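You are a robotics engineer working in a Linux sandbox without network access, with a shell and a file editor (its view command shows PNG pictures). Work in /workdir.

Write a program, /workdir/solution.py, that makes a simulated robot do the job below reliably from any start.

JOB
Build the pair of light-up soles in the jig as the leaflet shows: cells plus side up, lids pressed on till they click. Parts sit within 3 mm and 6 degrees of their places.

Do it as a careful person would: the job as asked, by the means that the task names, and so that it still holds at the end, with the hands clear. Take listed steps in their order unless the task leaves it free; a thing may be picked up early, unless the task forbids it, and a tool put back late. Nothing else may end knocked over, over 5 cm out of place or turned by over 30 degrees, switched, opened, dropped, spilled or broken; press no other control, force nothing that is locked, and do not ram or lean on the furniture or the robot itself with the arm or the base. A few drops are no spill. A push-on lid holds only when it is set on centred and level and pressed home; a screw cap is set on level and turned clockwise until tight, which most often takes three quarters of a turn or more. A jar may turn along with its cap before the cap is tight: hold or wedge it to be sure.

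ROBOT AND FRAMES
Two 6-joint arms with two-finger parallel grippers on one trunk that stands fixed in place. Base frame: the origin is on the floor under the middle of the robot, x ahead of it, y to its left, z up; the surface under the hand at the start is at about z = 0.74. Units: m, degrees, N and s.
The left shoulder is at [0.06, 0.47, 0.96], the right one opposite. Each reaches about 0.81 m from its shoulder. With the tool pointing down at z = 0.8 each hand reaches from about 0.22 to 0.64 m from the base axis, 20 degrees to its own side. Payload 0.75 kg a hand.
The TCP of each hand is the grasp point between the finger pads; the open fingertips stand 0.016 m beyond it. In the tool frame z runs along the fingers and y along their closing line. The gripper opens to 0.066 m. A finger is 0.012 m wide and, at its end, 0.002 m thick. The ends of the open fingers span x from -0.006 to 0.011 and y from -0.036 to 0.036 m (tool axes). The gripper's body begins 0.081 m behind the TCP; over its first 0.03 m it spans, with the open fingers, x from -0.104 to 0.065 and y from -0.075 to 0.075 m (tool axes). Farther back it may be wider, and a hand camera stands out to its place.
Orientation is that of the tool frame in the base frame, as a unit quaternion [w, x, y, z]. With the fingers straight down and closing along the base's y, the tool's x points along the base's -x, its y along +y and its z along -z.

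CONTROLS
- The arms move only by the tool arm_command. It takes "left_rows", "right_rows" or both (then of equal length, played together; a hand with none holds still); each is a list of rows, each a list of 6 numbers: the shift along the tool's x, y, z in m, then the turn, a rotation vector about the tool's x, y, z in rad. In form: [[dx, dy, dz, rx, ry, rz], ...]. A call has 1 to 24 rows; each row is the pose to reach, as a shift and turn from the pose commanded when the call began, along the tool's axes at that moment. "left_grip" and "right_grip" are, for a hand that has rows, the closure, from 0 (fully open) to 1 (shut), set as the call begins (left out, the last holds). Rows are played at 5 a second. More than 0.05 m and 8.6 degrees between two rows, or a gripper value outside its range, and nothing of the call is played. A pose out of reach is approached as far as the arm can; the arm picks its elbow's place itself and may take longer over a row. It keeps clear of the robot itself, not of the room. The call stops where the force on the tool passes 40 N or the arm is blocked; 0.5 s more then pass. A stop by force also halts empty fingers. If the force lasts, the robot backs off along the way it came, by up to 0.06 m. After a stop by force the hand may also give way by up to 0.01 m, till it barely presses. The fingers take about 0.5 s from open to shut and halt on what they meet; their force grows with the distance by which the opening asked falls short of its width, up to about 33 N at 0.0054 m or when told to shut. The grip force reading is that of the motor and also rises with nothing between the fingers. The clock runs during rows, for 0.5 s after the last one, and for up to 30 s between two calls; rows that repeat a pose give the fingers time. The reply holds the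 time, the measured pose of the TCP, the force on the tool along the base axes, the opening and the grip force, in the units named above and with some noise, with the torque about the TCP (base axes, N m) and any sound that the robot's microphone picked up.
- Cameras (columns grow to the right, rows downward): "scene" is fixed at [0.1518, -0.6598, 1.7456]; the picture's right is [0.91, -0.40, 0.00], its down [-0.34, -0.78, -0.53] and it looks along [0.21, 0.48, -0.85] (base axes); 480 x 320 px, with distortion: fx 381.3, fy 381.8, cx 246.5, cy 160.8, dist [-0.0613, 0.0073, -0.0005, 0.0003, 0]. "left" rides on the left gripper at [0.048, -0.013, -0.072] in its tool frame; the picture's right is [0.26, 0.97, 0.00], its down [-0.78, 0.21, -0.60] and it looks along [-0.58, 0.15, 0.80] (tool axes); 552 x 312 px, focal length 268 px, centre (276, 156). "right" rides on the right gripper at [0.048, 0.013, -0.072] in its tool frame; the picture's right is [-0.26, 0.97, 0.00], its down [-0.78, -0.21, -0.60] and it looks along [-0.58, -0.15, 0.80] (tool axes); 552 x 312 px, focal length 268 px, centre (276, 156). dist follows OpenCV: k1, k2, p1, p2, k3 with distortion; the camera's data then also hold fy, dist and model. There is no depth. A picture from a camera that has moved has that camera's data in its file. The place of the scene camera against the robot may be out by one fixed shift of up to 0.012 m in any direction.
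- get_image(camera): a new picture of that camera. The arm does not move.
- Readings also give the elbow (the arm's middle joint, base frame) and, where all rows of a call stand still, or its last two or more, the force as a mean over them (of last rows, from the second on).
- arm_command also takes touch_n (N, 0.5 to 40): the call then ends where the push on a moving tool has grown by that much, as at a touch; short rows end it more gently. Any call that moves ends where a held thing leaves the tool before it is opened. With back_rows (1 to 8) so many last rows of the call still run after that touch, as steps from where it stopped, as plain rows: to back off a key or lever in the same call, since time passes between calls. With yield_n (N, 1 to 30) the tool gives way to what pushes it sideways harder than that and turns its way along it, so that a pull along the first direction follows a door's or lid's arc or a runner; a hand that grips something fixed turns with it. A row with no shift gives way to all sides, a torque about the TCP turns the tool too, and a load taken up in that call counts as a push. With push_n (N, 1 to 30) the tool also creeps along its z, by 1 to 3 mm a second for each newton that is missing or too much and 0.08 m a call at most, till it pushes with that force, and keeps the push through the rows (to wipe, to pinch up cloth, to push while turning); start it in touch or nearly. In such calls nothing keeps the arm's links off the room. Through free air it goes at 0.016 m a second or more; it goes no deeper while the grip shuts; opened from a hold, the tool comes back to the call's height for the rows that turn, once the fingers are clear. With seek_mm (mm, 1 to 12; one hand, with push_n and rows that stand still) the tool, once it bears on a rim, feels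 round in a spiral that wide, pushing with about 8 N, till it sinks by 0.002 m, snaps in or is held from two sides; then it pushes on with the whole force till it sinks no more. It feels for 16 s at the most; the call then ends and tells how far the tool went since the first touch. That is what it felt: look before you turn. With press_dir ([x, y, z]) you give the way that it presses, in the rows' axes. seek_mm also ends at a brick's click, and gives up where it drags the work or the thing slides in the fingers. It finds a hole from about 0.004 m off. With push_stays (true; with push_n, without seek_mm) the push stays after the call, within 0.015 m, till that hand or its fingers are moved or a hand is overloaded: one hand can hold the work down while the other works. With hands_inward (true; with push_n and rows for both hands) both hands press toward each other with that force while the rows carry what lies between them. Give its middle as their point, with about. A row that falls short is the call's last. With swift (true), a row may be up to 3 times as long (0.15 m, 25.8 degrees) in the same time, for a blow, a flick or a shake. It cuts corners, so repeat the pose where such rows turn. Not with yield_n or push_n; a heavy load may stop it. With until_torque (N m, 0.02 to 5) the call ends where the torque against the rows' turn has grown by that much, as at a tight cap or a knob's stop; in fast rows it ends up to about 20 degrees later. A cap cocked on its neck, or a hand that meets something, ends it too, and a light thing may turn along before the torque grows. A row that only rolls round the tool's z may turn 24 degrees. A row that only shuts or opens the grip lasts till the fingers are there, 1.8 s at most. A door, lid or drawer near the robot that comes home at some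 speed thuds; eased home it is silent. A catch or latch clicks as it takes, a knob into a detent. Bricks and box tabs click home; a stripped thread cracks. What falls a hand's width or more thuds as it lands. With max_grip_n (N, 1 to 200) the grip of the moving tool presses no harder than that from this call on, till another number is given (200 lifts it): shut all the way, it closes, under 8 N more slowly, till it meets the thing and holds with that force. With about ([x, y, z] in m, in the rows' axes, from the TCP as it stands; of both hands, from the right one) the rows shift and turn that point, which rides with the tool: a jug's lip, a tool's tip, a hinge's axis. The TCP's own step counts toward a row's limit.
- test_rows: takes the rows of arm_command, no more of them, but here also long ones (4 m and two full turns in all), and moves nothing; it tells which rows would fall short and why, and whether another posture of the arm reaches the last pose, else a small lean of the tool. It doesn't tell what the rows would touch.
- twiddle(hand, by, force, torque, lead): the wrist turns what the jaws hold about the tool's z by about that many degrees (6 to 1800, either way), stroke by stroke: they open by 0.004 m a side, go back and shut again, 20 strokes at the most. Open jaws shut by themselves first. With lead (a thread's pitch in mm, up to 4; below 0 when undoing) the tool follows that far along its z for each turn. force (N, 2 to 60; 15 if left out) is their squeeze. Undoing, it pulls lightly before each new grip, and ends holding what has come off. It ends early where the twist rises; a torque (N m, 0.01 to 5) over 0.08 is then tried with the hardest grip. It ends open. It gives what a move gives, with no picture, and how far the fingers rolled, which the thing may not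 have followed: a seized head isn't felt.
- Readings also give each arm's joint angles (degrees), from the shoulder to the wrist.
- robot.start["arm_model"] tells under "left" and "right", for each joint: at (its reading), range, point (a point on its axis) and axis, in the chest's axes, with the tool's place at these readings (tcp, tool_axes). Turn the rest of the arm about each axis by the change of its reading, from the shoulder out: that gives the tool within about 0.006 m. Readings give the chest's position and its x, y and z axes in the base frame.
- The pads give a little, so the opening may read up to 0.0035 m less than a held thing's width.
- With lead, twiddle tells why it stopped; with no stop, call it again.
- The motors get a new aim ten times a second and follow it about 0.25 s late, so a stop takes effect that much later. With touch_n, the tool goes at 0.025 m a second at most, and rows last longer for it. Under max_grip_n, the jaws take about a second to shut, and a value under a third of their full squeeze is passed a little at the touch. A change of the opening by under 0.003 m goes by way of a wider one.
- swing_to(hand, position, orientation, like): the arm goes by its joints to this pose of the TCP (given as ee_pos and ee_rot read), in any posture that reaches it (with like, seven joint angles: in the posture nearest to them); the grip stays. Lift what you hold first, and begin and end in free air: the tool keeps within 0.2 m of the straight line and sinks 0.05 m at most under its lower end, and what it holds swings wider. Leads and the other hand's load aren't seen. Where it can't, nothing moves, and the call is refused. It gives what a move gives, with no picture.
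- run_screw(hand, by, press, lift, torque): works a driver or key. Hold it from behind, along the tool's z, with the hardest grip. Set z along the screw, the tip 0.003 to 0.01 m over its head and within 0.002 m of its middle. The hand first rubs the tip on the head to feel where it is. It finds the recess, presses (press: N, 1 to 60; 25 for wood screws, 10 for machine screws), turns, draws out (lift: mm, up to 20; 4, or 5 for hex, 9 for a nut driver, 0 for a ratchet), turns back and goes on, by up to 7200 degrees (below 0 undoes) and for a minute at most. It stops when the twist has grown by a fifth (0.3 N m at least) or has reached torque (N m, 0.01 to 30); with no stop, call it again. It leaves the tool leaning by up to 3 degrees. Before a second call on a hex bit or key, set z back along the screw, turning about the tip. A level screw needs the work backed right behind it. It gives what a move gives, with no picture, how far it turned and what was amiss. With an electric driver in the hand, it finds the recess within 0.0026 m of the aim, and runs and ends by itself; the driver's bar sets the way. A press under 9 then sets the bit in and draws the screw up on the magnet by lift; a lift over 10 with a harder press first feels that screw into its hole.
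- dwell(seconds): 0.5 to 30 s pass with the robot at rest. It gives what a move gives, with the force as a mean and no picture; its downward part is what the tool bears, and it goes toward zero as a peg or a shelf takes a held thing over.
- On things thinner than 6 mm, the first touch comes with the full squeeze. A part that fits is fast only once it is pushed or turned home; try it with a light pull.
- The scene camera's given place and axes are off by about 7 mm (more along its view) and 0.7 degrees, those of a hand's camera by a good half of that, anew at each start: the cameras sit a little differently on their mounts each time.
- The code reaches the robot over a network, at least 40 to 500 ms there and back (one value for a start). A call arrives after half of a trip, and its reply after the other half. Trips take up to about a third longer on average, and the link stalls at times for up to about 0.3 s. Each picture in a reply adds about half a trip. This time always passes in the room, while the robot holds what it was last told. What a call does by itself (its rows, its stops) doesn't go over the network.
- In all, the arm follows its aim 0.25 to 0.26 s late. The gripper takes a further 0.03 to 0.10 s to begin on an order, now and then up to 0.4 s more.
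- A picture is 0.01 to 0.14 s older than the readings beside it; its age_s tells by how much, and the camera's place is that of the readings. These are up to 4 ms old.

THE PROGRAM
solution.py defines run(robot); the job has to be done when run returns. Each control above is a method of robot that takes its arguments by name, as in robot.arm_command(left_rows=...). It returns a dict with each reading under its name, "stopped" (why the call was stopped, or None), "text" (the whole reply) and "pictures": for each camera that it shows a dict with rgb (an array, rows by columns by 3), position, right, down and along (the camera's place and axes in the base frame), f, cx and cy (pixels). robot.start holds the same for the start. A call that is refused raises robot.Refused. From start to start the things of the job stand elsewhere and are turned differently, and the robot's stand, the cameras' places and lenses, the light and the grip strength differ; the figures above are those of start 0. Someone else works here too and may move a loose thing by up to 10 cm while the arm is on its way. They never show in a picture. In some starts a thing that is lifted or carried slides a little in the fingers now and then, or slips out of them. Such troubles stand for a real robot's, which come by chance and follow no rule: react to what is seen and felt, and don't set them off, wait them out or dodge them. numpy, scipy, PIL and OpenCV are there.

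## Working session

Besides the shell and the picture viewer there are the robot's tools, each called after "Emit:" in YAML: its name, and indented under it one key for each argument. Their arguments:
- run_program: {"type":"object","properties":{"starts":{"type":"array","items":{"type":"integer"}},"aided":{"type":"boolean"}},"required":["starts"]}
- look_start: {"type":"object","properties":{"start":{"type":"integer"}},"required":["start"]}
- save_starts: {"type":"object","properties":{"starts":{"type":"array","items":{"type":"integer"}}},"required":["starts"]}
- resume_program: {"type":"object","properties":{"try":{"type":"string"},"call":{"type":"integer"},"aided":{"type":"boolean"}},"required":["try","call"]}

Start 0 reads:
time: 0.0
left_ee_pos: [0.3477, 0.0567, 1.009]
left_ee_rot: [-0.005, 0.003, 1.0, 0.008]
left_wrist_force: [-1.3, 0.1, -0.3]
left_wrist_torque: [-0.06, 0.01, -0.01]
left_gripper_width: 0.0661
left_grasp_force: 0.1
left_joint angles: [55.2, 31.7, 0.0, 53.5, 0.0, 95.9, 54.9]
left_elbow: [0.179, 0.2998, 1.1844]
right_ee_pos: [0.3678, -0.1973, 1.0209]
right_ee_rot: [-0.005, -0.002, 1.0, -0.004]
right_wrist_force: [-0.4, 0.3, 0.4]
right_wrist_torque: [0.01, -0.03, 0.02]
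right_gripper_width: 0.0658
right_grasp_force: 0.0
right_joint angles: [41.5, 10.8, 0.0, 83.5, 0.0, 86.4, 41.3]
right_elbow: [0.1459, -0.3955, 1.2445]
chest position: [-0.0001, 0.0001, 0.96]
chest axes: [[1.0, -0.0002, 0.0], [0.0002, 1.0, 0.0], [0.0, 0.0, 1.0]]
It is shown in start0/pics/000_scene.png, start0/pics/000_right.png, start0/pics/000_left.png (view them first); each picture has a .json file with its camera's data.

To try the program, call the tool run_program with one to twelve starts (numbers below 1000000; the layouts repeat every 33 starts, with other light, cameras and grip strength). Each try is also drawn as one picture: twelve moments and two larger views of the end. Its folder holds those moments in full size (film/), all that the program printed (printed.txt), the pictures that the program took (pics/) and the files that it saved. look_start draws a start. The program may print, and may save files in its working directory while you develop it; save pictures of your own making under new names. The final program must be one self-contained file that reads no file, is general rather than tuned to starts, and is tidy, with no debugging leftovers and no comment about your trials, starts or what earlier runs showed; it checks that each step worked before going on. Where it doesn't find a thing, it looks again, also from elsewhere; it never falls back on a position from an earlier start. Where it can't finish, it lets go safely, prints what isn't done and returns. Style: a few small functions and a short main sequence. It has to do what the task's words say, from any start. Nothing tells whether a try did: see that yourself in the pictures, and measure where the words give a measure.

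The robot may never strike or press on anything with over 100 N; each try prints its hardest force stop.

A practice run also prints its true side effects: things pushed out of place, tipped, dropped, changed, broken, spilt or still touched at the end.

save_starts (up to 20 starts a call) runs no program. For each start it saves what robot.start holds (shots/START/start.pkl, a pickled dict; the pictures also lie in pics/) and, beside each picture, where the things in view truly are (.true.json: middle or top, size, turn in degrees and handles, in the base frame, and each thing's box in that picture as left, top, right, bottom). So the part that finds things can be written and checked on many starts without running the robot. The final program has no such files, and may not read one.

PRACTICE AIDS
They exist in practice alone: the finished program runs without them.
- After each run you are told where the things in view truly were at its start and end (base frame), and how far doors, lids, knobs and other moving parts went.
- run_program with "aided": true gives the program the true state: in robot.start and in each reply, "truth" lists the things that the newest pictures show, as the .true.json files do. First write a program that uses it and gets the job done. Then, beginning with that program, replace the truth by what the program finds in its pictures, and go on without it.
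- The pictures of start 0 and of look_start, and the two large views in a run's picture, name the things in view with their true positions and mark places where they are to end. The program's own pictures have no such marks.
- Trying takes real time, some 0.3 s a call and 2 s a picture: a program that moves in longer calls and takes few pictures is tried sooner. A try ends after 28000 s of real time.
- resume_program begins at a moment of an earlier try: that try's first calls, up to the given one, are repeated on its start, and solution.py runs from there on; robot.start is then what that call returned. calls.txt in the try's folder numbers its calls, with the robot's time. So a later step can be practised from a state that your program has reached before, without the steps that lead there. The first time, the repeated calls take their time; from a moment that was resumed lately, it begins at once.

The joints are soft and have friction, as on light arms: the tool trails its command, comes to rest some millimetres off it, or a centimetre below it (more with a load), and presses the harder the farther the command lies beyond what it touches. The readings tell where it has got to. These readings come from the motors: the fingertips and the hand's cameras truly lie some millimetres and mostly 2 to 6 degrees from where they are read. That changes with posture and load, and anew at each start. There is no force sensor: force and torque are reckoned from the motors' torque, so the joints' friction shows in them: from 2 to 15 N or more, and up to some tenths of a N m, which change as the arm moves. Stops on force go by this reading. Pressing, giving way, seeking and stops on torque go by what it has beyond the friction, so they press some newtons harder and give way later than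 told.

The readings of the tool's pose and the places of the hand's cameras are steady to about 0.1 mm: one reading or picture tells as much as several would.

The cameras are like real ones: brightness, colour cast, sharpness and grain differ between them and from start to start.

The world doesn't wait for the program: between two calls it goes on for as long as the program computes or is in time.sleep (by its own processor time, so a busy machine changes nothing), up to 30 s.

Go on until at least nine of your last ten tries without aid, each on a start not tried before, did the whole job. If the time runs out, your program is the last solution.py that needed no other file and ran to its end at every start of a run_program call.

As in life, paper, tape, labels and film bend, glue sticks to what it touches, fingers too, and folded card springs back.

```bash
cd /workdir && ls -laR . | head -60 && cat start0/pics/*.json
```

```text
.:
total 16
drwxr-xr-x  4 agent agent 4096 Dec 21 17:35 .
drwxr-xr-x 22 root  root  4096 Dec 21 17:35 ..
drwxr-xr-x  2 agent agent 4096 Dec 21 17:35 pics
drwxr-xr-x  3 agent agent 4096 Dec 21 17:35 start0

./pics:
total 8
drwxr-xr-x 2 agent agent 4096 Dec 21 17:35 .
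drwxr-xr-x 4 agent agent 4096 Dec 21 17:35 ..

./start0:
total 12
drwxr-xr-x 3 agent agent 4096 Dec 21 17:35 .
drwxr-xr-x 4 agent agent 4096 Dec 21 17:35 ..
drwxr-xr-x 2 agent agent 4096 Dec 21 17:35 pics

./start0/pics:
total 744
drwxr-xr-x 2 agent agent   4096 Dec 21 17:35 .
drwxr-xr-x 3 agent agent   4096 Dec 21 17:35 ..
-rw-r--r-- 1 agent agent    194 Jan  1  1970 000_left.json
-rw-r--r-- 1 agent agent 255100 Jan  1  1970 000_left.png
-rw-r--r-- 1 agent agent    200 Jan  1  1970 000_right.json
-rw-r--r-- 1 agent agent 243508 Jan  1  1970 000_right.png
-rw-r--r-- 1 agent agent    276 Jan  1  1970 000_scene.json
-rw-r--r-- 1 agent agent 236573 Jan  1  1970 000_scene.png
{"position": [0.3, 0.0438, 1.081], "right": [-0.2516, 0.9676, 0.0193], "down": [0.7824, 0.1917, 0.5925], "along": [0.5697, 0.1643, -0.8053], "f": 267.7, "cx": 276.0, "cy": 156.0, "age_s": 0.126}{"position": [0.3202, -0.1844, 1.0933], "right": [0.252, 0.9676, -0.0096], "down": [0.7823, -0.1978, 0.5906], "along": [0.5697, -0.1563, -0.8069], "f": 267.7, "cx": 276.0, "cy": 156.0, "age_s": 0.112}{"position": [0.1518, -0.6598, 1.7456], "right": [0.9147, -0.4042, 0.0], "down": [-0.3436, -0.7775, -0.5268], "along": [0.2129, 0.4818, -0.85], "f": 381.3, "cx": 246.5, "cy": 160.8, "fy": 381.8, "dist": [-0.0613, 0.0073, -0.0005, 0.0003, 0], "model": "radial", "age_s": 0.118}
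```

View /workdir/start0/pics/000_scene.png

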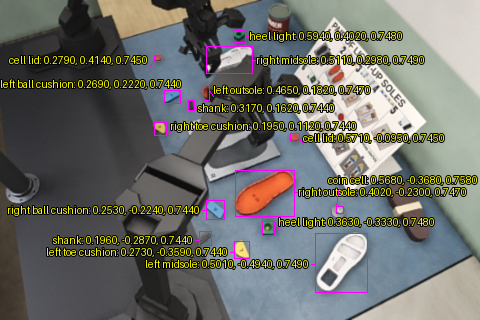

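View /workdir/start0/pics/000_right.png

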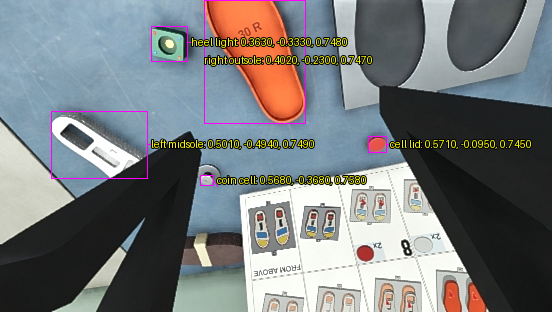

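View /workdir/start0/pics/000_left.png

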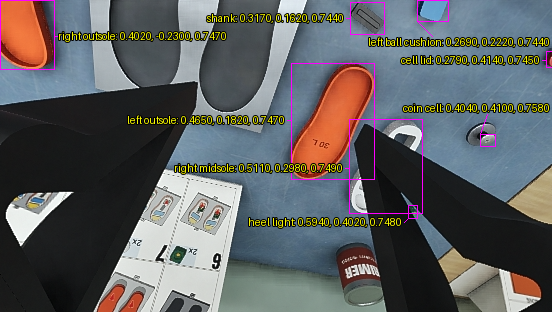

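Emit:
save_starts:
  starts: [0,1,2,3,4,5,6,7,8,9,10,11,12,13,14,15,16,17,18,19]

```text
shots/0: start.pkl, pics/000_scene.true.json, pics/000_right.true.json, pics/000_left.true.json
shots/1: start.pkl, pics/000_scene.true.json, pics/000_right.true.json, pics/000_left.true.json
shots/2: start.pkl, pics/000_scene.true.json, pics/000_right.true.json, pics/000_left.true.json
shots/3: start.pkl, pics/000_scene.true.json, pics/000_right.true.json, pics/000_left.true.json
shots/4: start.pkl, pics/000_scene.true.json, pics/000_right.true.json, pics/000_left.true.json
shots/5: start.pkl, pics/000_scene.true.json, pics/000_right.true.json, pics/000_left.true.json
shots/6: start.pkl, pics/000_scene.true.json, pics/000_right.true.json, pics/000_left.true.json
shots/7: start.pkl, pics/000_scene.true.json, pics/000_right.true.json, pics/000_left.true.json
shots/8: start.pkl, pics/000_scene.true.json, pics/000_right.true.json, pics/000_left.true.json
shots/9: start.pkl, pics/000_scene.true.json, pics/000_right.true.json, pics/000_left.true.json
shots/10: start.pkl, pics/000_scene.true.json, pics/000_right.true.json, pics/000_left.true.json
shots/11: start.pkl, pics/000_scene.true.json, pics/000_right.true.json, pics/000_left.true.json
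shots/12: start.pkl, pics/000_scene.true.json, pics/000_right.true.json, pics/000_left.true.json
shots/13: start.pkl, pics/000_scene.true.json, pics/000_right.true.json, pics/000_left.true.json
shots/14: start.pkl, pics/000_scene.true.json, pics/000_right.true.json, pics/000_left.true.json
shots/15: start.pkl, pics/000_scene.true.json, pics/000_right.true.json, pics/000_left.true.json
shots/16: start.pkl, pics/000_scene.true.json, pics/000_right.true.json, pics/000_left.true.json
shots/17: start.pkl, pics/000_scene.true.json, pics/000_right.true.json, pics/000_left.true.json
shots/18: start.pkl, pics/000_scene.true.json, pics/000_right.true.json, pics/000_left.true.json
shots/19: start.pkl, pics/000_scene.true.json, pics/000_right.true.json, pics/000_left.true.json
```

```bash
cd /workdir && nproc && free -g && python3 -V && pip list 2>/dev/null
```

```text
2
               total        used        free      shared  buff/cache   available
Mem:               3           0           3           0           0           3
Swap:              0           0           0
Python 3.13.15
```

Emit:
save_starts:
  starts: [20,21,22,23,24,25,26,27,28,29,30,31,32]

```text
shots/20: start.pkl, pics/000_scene.true.json, pics/000_right.true.json, pics/000_left.true.json
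shots/21: start.pkl, pics/000_scene.true.json, pics/000_right.true.json, pics/000_left.true.json
shots/22: start.pkl, pics/000_scene.true.json, pics/000_right.true.json, pics/000_left.true.json
shots/23: start.pkl, pics/000_scene.true.json, pics/000_right.true.json, pics/000_left.true.json
shots/24: start.pkl, pics/000_scene.true.json, pics/000_right.true.json, pics/000_left.true.json
shots/25: start.pkl, pics/000_scene.true.json, pics/000_right.true.json, pics/000_left.true.json
shots/26: start.pkl, pics/000_scene.true.json, pics/000_right.true.json, pics/000_left.true.json
shots/27: start.pkl, pics/000_scene.true.json, pics/000_right.true.json, pics/000_left.true.json
shots/28: start.pkl, pics/000_scene.true.json, pics/000_right.true.json, pics/000_left.true.json
shots/29: start.pkl, pics/000_scene.true.json, pics/000_right.true.json, pics/000_left.true.json
shots/30: start.pkl, pics/000_scene.true.json, pics/000_right.true.json, pics/000_left.true.json
shots/31: start.pkl, pics/000_scene.true.json, pics/000_right.true.json, pics/000_left.true.json
shots/32: start.pkl, pics/000_scene.true.json, pics/000_right.true.json, pics/000_left.true.json
```

```bash
cd /workdir && ls -R shots/0 && cat shots/0/pics/000_scene.true.json; echo; cat shots/0/pics/000_left.true.json; echo; python3 -c "
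import pickle
d=pickle.load(open('shots/0/start.pkl','rb'))
for k,v in d.items():
    if k=='pictures':
        for c,p in v.items(): print(c,{a:(b if a!='rgb' else b.shape) for a,b in p.items()})
    else: print(k,v)
"; python3 -c "
import numpy,scipy,cv2,PIL
print(numpy.__version__,scipy.__version__,cv2.__version__,PIL.__version__)
"; python3 -c "import matplotlib"; python3 -c "import torch"; python3 -c "import sklearn"; which gcc g++ cc
```

```text
shots/0:
pics
start.pkl

shots/0/pics:
000_left.json
000_left.png
000_left.true.json
000_right.json
000_right.png
000_right.true.json
000_scene.json
000_scene.png
000_scene.true.json
{"time_s": 0.0, "things": [{"name": "left outsole", "centre": [0.465, 0.182, 0.747], "size": [0.078, 0.194, 0.014], "yaw": -90.0, "tilt": 0, "foot_top_z": [0.74, 0.754], "box": [203, 85, 209, 100]}, {"name": "left midsole", "centre": [0.501, -0.494, 0.749], "size": [0.071, 0.187, 0.018], "yaw": -65.0, "tilt": 0, "foot_top_z": [0.74, 0.758], "box": [315, 233, 367, 292]}, {"name": "left ball cushion", "centre": [0.269, 0.222, 0.744], "size": [0.053, 0.036, 0.009], "yaw": -178.0, "tilt": 0, "foot_top_z": [0.74, 0.749], "box": [164, 90, 180, 103]}, {"name": "left toe cushion", "centre": [0.273, -0.359, 0.744], "size": [0.049, 0.035, 0.009], "yaw": 76.0, "tilt": 0, "foot_top_z": [0.74, 0.749], "box": [234, 241, 249, 258]}, {"name": "shank", "centre": [0.317, 0.162, 0.744], "size": [0.016, 0.04, 0.009], "yaw": 167.0, "tilt": 0, "foot_top_z": [0.74, 0.749], "box": [188, 100, 194, 110]}, {"name": "heel light", "centre": [0.594, 0.402, 0.748], "size": [0.031, 0.037, 0.017], "yaw": -67.0, "tilt": 0, "foot_top_z": [0.74, 0.757], "box": [233, 30, 245, 42]}, {"name": "coin cell", "centre": [0.404, 0.41, 0.758], "size": [0.02, 0.02, 0.003], "yaw": -89.0, "tilt":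 0, "foot_top_z": [0.756, 0.759]}, {"name": "right outsole", "centre": [0.402, -0.23, 0.747], "size": [0.078, 0.194, 0.014], "yaw": 101.0, "tilt": 0, "foot_top_z": [0.74, 0.754], "box": [235, 170, 294, 216]}, {"name": "right midsole", "centre": [0.511, 0.298, 0.749], "size": [0.071, 0.186, 0.018], "yaw": -84.0, "tilt": 0, "foot_top_z": [0.74, 0.758], "box": [206, 46, 252, 73]}, {"name": "right ball cushion", "centre": [0.253, -0.224, 0.744], "size": [0.053, 0.036, 0.009], "yaw": 128.0, "tilt": 0, "foot_top_z": [0.74, 0.749], "box": [206, 200, 224, 219]}, {"name": "right toe cushion", "centre": [0.195, 0.112, 0.744], "size": [0.049, 0.035, 0.009], "yaw": -46.0, "tilt": 0, "foot_top_z": [0.74, 0.749], "box": [154, 122, 166, 135]}, {"name": "shank", "centre": [0.196, -0.287, 0.744], "size": [0.016, 0.04, 0.009], "yaw": 109.0, "tilt": 0, "foot_top_z": [0.74, 0.749], "box": [199, 231, 211, 245]}, {"name": "heel light", "centre": [0.363, -0.333, 0.748], "size": [0.031, 0.037, 0.017], "yaw": -26.0, "tilt": 0, "foot_top_z": [0.74, 0.757], "box": [262, 221, 274, 235]}, {"name": "coin cell", "centre": [0.568, -0.368, 0.758], "size": [0.02, 0.02, 0.003], "yaw": -127.0, "tilt": 0, "foot_top_z": [0.756, 0.759], "box": [336, 206, 343, 213]}, {"name": "cell lid", "centre": [0.279, 0.414, 0.745], "size": [0.026, 0.026, 0.01], "yaw": -20.0, "tilt": 0, "foot_top_z": [0.74, 0.749], "box": [154, 55, 161, 61]}, {"name": "cell lid", "centre": [0.571, -0.095, 0.745], "size": [0.026, 0.026, 0.01], "yaw": -63.0, "tilt": 0, "foot_top_z": [0.74, 0.749], "box": [290, 133, 299, 141]}]}
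{"time_s": 0.0, "things": [{"name": "left outsole", "centre": [0.465, 0.182, 0.747], "size": [0.078, 0.194, 0.014], "yaw": -90.0, "tilt": 0, "foot_top_z": [0.74, 0.754], "box": [291, 63, 374, 179]}, {"name": "left midsole", "centre": [0.501, -0.494, 0.749], "size": [0.071, 0.187, 0.018], "yaw": -65.0, "tilt": 0, "foot_top_z": [0.74, 0.758]}, {"name": "left ball cushion", "centre": [0.269, 0.222, 0.744], "size": [0.053, 0.036, 0.009], "yaw": -178.0, "tilt": 0, "foot_top_z": [0.74, 0.749], "box": [417, 0, 448, 21]}, {"name": "left toe cushion", "centre": [0.273, -0.359, 0.744], "size": [0.049, 0.035, 0.009], "yaw": 76.0, "tilt": 0, "foot_top_z": [0.74, 0.749]}, {"name": "shank", "centre": [0.317, 0.162, 0.744], "size": [0.016, 0.04, 0.009], "yaw": 167.0, "tilt": 0, "foot_top_z": [0.74, 0.749], "box": [350, 2, 384, 34]}, {"name": "heel light", "centre": [0.594, 0.402, 0.748], "size": [0.031, 0.037, 0.017], "yaw": -67.0, "tilt": 0, "foot_top_z": [0.74, 0.757], "box": [408, 205, 417, 218]}, {"name": "coin cell", "centre": [0.404, 0.41, 0.758], "size": [0.02, 0.02, 0.003], "yaw": -89.0, "tilt": 0, "foot_top_z": [0.756, 0.759], "box": [480, 134, 495, 146]}, {"name": "right outsole", "centre": [0.402, -0.23, 0.747], "size": [0.078, 0.194, 0.014], "yaw": 101.0, "tilt": 0, "foot_top_z": [0.74, 0.754], "box": [0, 0, 54, 69]}, {"name": "right midsole", "centre": [0.511, 0.298, 0.749], "size": [0.071, 0.186, 0.018], "yaw": -84.0, "tilt": 0, "foot_top_z": [0.74, 0.758], "box": [349, 119, 422, 213]}, {"name": "right ball cushion", "centre": [0.253, -0.224, 0.744], "size": [0.053, 0.036, 0.009], "yaw": 128.0, "tilt": 0, "foot_top_z": [0.74, 0.749]}, {"name": "right toe cushion", "centre": [0.195, 0.112, 0.744], "size": [0.049, 0.035, 0.009], "yaw": -46.0, "tilt": 0, "foot_top_z": [0.74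, 0.749]}, {"name": "shank", "centre": [0.196, -0.287, 0.744], "size": [0.016, 0.04, 0.009], "yaw": 109.0, "tilt": 0, "foot_top_z": [0.74, 0.749]}, {"name": "heel light", "centre": [0.363, -0.333, 0.748], "size": [0.031, 0.037, 0.017], "yaw": -26.0, "tilt": 0, "foot_top_z": [0.74, 0.757]}, {"name": "coin cell", "centre": [0.568, -0.368, 0.758], "size": [0.02, 0.02, 0.003], "yaw": -127.0, "tilt": 0, "foot_top_z": [0.756, 0.759]}, {"name": "cell lid", "centre": [0.279, 0.414, 0.745], "size": [0.026, 0.026, 0.01], "yaw": -20.0, "tilt": 0, "foot_top_z": [0.74, 0.749], "box": [546, 51, 552, 67]}, {"name": "cell lid", "centre": [0.571, -0.095, 0.745], "size": [0.026, 0.026, 0.01], "yaw": -63.0, "tilt": 0, "foot_top_z": [0.74, 0.749]}]}
stopped None
text time: 0.0
left_ee_pos: [0.3477, 0.0567, 1.009]
left_ee_rot: [-0.005, 0.003, 1.0, 0.008]
left_wrist_force: [-1.3, 0.1, -0.3]
left_wrist_torque: [-0.06, 0.01, -0.01]
left_gripper_width: 0.0661
left_grasp_force: 0.1
left_joint angles: [55.2, 31.7, 0.0, 53.5, 0.0, 95.9, 54.9]
left_elbow: [0.179, 0.2998, 1.1844]
right_ee_pos: [0.3678, -0.1973, 1.0209]
right_ee_rot: [-0.005, -0.002, 1.0, -0.004]
right_wrist_force: [-0.4, 0.3, 0.4]
right_wrist_torque: [0.01, -0.03, 0.02]
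right_gripper_width: 0.0658
right_grasp_force: 0.0
right_joint angles: [41.5, 10.8, 0.0, 83.5, 0.0, 86.4, 41.3]
right_elbow: [0.1459, -0.3955, 1.2445]
chest position: [-0.0001, 0.0001, 0.96]
chest axes: [[1.0, -0.0002, 0.0], [0.0002, 1.0, 0.0], [0.0, 0.0, 1.0]]
time 0.0
left_ee_pos [0.3477, 0.0567, 1.009]
left_ee_rot [-0.005, 0.003, 1.0, 0.008]
left_wrist_force [-1.3, 0.1, -0.3]
left_wrist_torque [-0.06, 0.01, -0.01]
left_gripper_width 0.0661
left_grasp_force 0.1
left_joint angles [55.2, 31.7, 0.0, 53.5, 0.0, 95.9, 54.9]
left_elbow [0.179, 0.2998, 1.1844]
right_ee_pos [0.3678, -0.1973, 1.0209]
right_ee_rot [-0.005, -0.002, 1.0, -0.004]
right_wrist_force [-0.4, 0.3, 0.4]
right_wrist_torque [0.01, -0.03, 0.02]
right_gripper_width 0.0658
right_grasp_force 0.0
right_joint angles [41.5, 10.8, 0.0, 83.5, 0.0, 86.4, 41.3]
right_elbow [0.1459, -0.3955, 1.2445]
chest position [-0.0001, 0.0001, 0.96]
chest axes [[1.0, -0.0002, 0.0], [0.0002, 1.0, 0.0], [0.0, 0.0, 1.0]]
scene {'position': array([ 0.1518, -0.6598,  1.7456]), 'right': array([ 0.9147, -0.4042,  0.    ]), 'down': array([-0.3436, -0.7775, -0.5268]), 'along': array([ 0.2129,  0.4818, -0.85  ]), 'f': 381.3, 'cx': 246.5, 'cy': 160.8, 'fy': 381.8, 'dist': array([-0.0613,  0.0073, -0.0005,  0.0003,  0.    ]), 'model': 'radial', 'age_s': 0.118, 'rgb': (320, 480, 3)}
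right {'position': array([ 0.3202, -0.1844,  1.0933]), 'right': array([ 0.252 ,  0.9676, -0.0096]), 'down': array([ 0.7823, -0.1978,  0.5906]), 'along': array([ 0.5697, -0.1563, -0.8069]), 'f': 267.7, 'cx': 276.0, 'cy': 156.0, 'age_s': 0.112, 'rgb': (312, 552, 3)}
left {'position': array([0.3   , 0.0438, 1.081 ]), 'right': array([-0.2516,  0.9676,  0.0193]), 'down': array([0.7824, 0.1917, 0.5925]), 'along': array([ 0.5697,  0.1643, -0.8053]), 'f': 267.7, 'cx': 276.0, 'cy': 156.0, 'age_s': 0.126, 'rgb': (312, 552, 3)}
arm_model {'left': {'at': [55.19, 31.74, 0.0, 53.5, -0.03, 95.88, 54.86], 'range': [[-175.0, 175.0], [-104.0, 70.0], [0.0, 0.0], [2.0, 178.0], [-175.0, 175.0], [-105.0, 126.0], [-175.0, 175.0]], 'point': [[0.06, 0.47, -0.048], [0.06, 0.47, 0.0], [0.06, 0.47, 0.0], [0.179, 0.2989, 0.2238], [0.2928, 0.1352, 0.2404], [0.3497, 0.0534, 0.2487], [0.3486, 0.0551, 0.144]], 'axis': [[0.0, 0.0, -1.0], [0.821, 0.5709, 0.0], [0.0, 0.0, 0.0], [0.821, 0.5709, 0.0], [-0.5689, 0.8182, -0.0831], [0.821, 0.5709, 0.0005], [0.0106, -0.0162, 0.9998]], 'slides': [False, False, False, False, False, False, False], 'tcp': [0.3476, 0.0566, 0.049], 'tool_axes': [[-0.9999, 0.0047, 0.0099], [0.0049, 0.9999, 0.0161], [-0.0098, 0.0162, -0.9998]]}, 'right': {'at': [41.54, 10.83, 0.0, 83.54, 0.02, 86.41, 41.3], 'range': [[-175.0, 175.0], [-104.0, 70.0], [0.0, 0.0], [2.0, 178.0], [-175.0, 175.0], [-105.0, 126.0], [-175.0, 175.0]], 'point': [[0.06, -0.47, -0.0481], [0.06, -0.47, 0.0], [0.06, -0.47, 0.0], [0.146, -0.3938, 0.2835], [0.2952, -0.2616, 0.2682], [0.3699, -0.1955, 0.2606], [0.3688, -0.1964, 0.1559]], 'axis': [[0.0, 0.0, 1.0], [-0.6631, 0.7485, 0.0], [0.0, 0.0, 0.0], [-0.6631, 0.7485, 0.0], [0.7464, 0.6612, -0.0762], [-0.6631, 0.7485, 0.0003], [-0.0104, -0.0088, -0.9999]], 'slides':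 [False, False, False, False, False, False, False], 'tcp': [0.3679, -0.1972, 0.0609], 'tool_axes': [[-0.9999, -0.0033, 0.0096], [-0.0034, 1.0, -0.0088], [-0.0096, -0.0088, -0.9999]]}}
2.3.5 1.16.1 4.12.0 12.3.0Traceback (most recent call last):
  File "<string>", line 1, in <module>
    import matplotlib
ModuleNotFoundError: No module named 'matplotlib'
Traceback (most recent call last):
  File "<string>", line 1, in <module>
    import torch
ModuleNotFoundError: No module named 'torch'
Traceback (most recent call last):
  File "<string>", line 1, in <module>
    import sklearn
ModuleNotFoundError: No module named 'sklearn'
which: no gcc in (/usr/local/sbin:/usr/local/bin:/usr/sbin:/usr/bin:/sbin:/bin)
which: no g++ in (/usr/local/sbin:/usr/local/bin:/usr/sbin:/usr/bin:/sbin:/bin)
which: no cc in (/usr/local/sbin:/usr/local/bin:/usr/sbin:/usr/bin:/sbin:/bin)
```

```bash
cd /workdir && mkdir -p v && python3 -c "
import cv2,numpy as np
for k in range(3):
    ims=[cv2.imread(f'shots/{i}/pics/000_scene.png') for i in range(12*k,min(33,12*k+12))]
    while len(ims)<12: ims.append(ims[0]*0)
    m=np.vstack([np.hstack(ims[3*r:3*r+3]) for r in range(4)])
    cv2.imwrite(f'v/scenes{k}.png',m)
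im=cv2.imread('shots/0/pics/000_scene.png');cv2.imwrite('v/s0.png',cv2.resize(im,None,fx=3,fy=3,interpolation=cv2.INTER_CUBIC))
"
```

```text
(no output)
```

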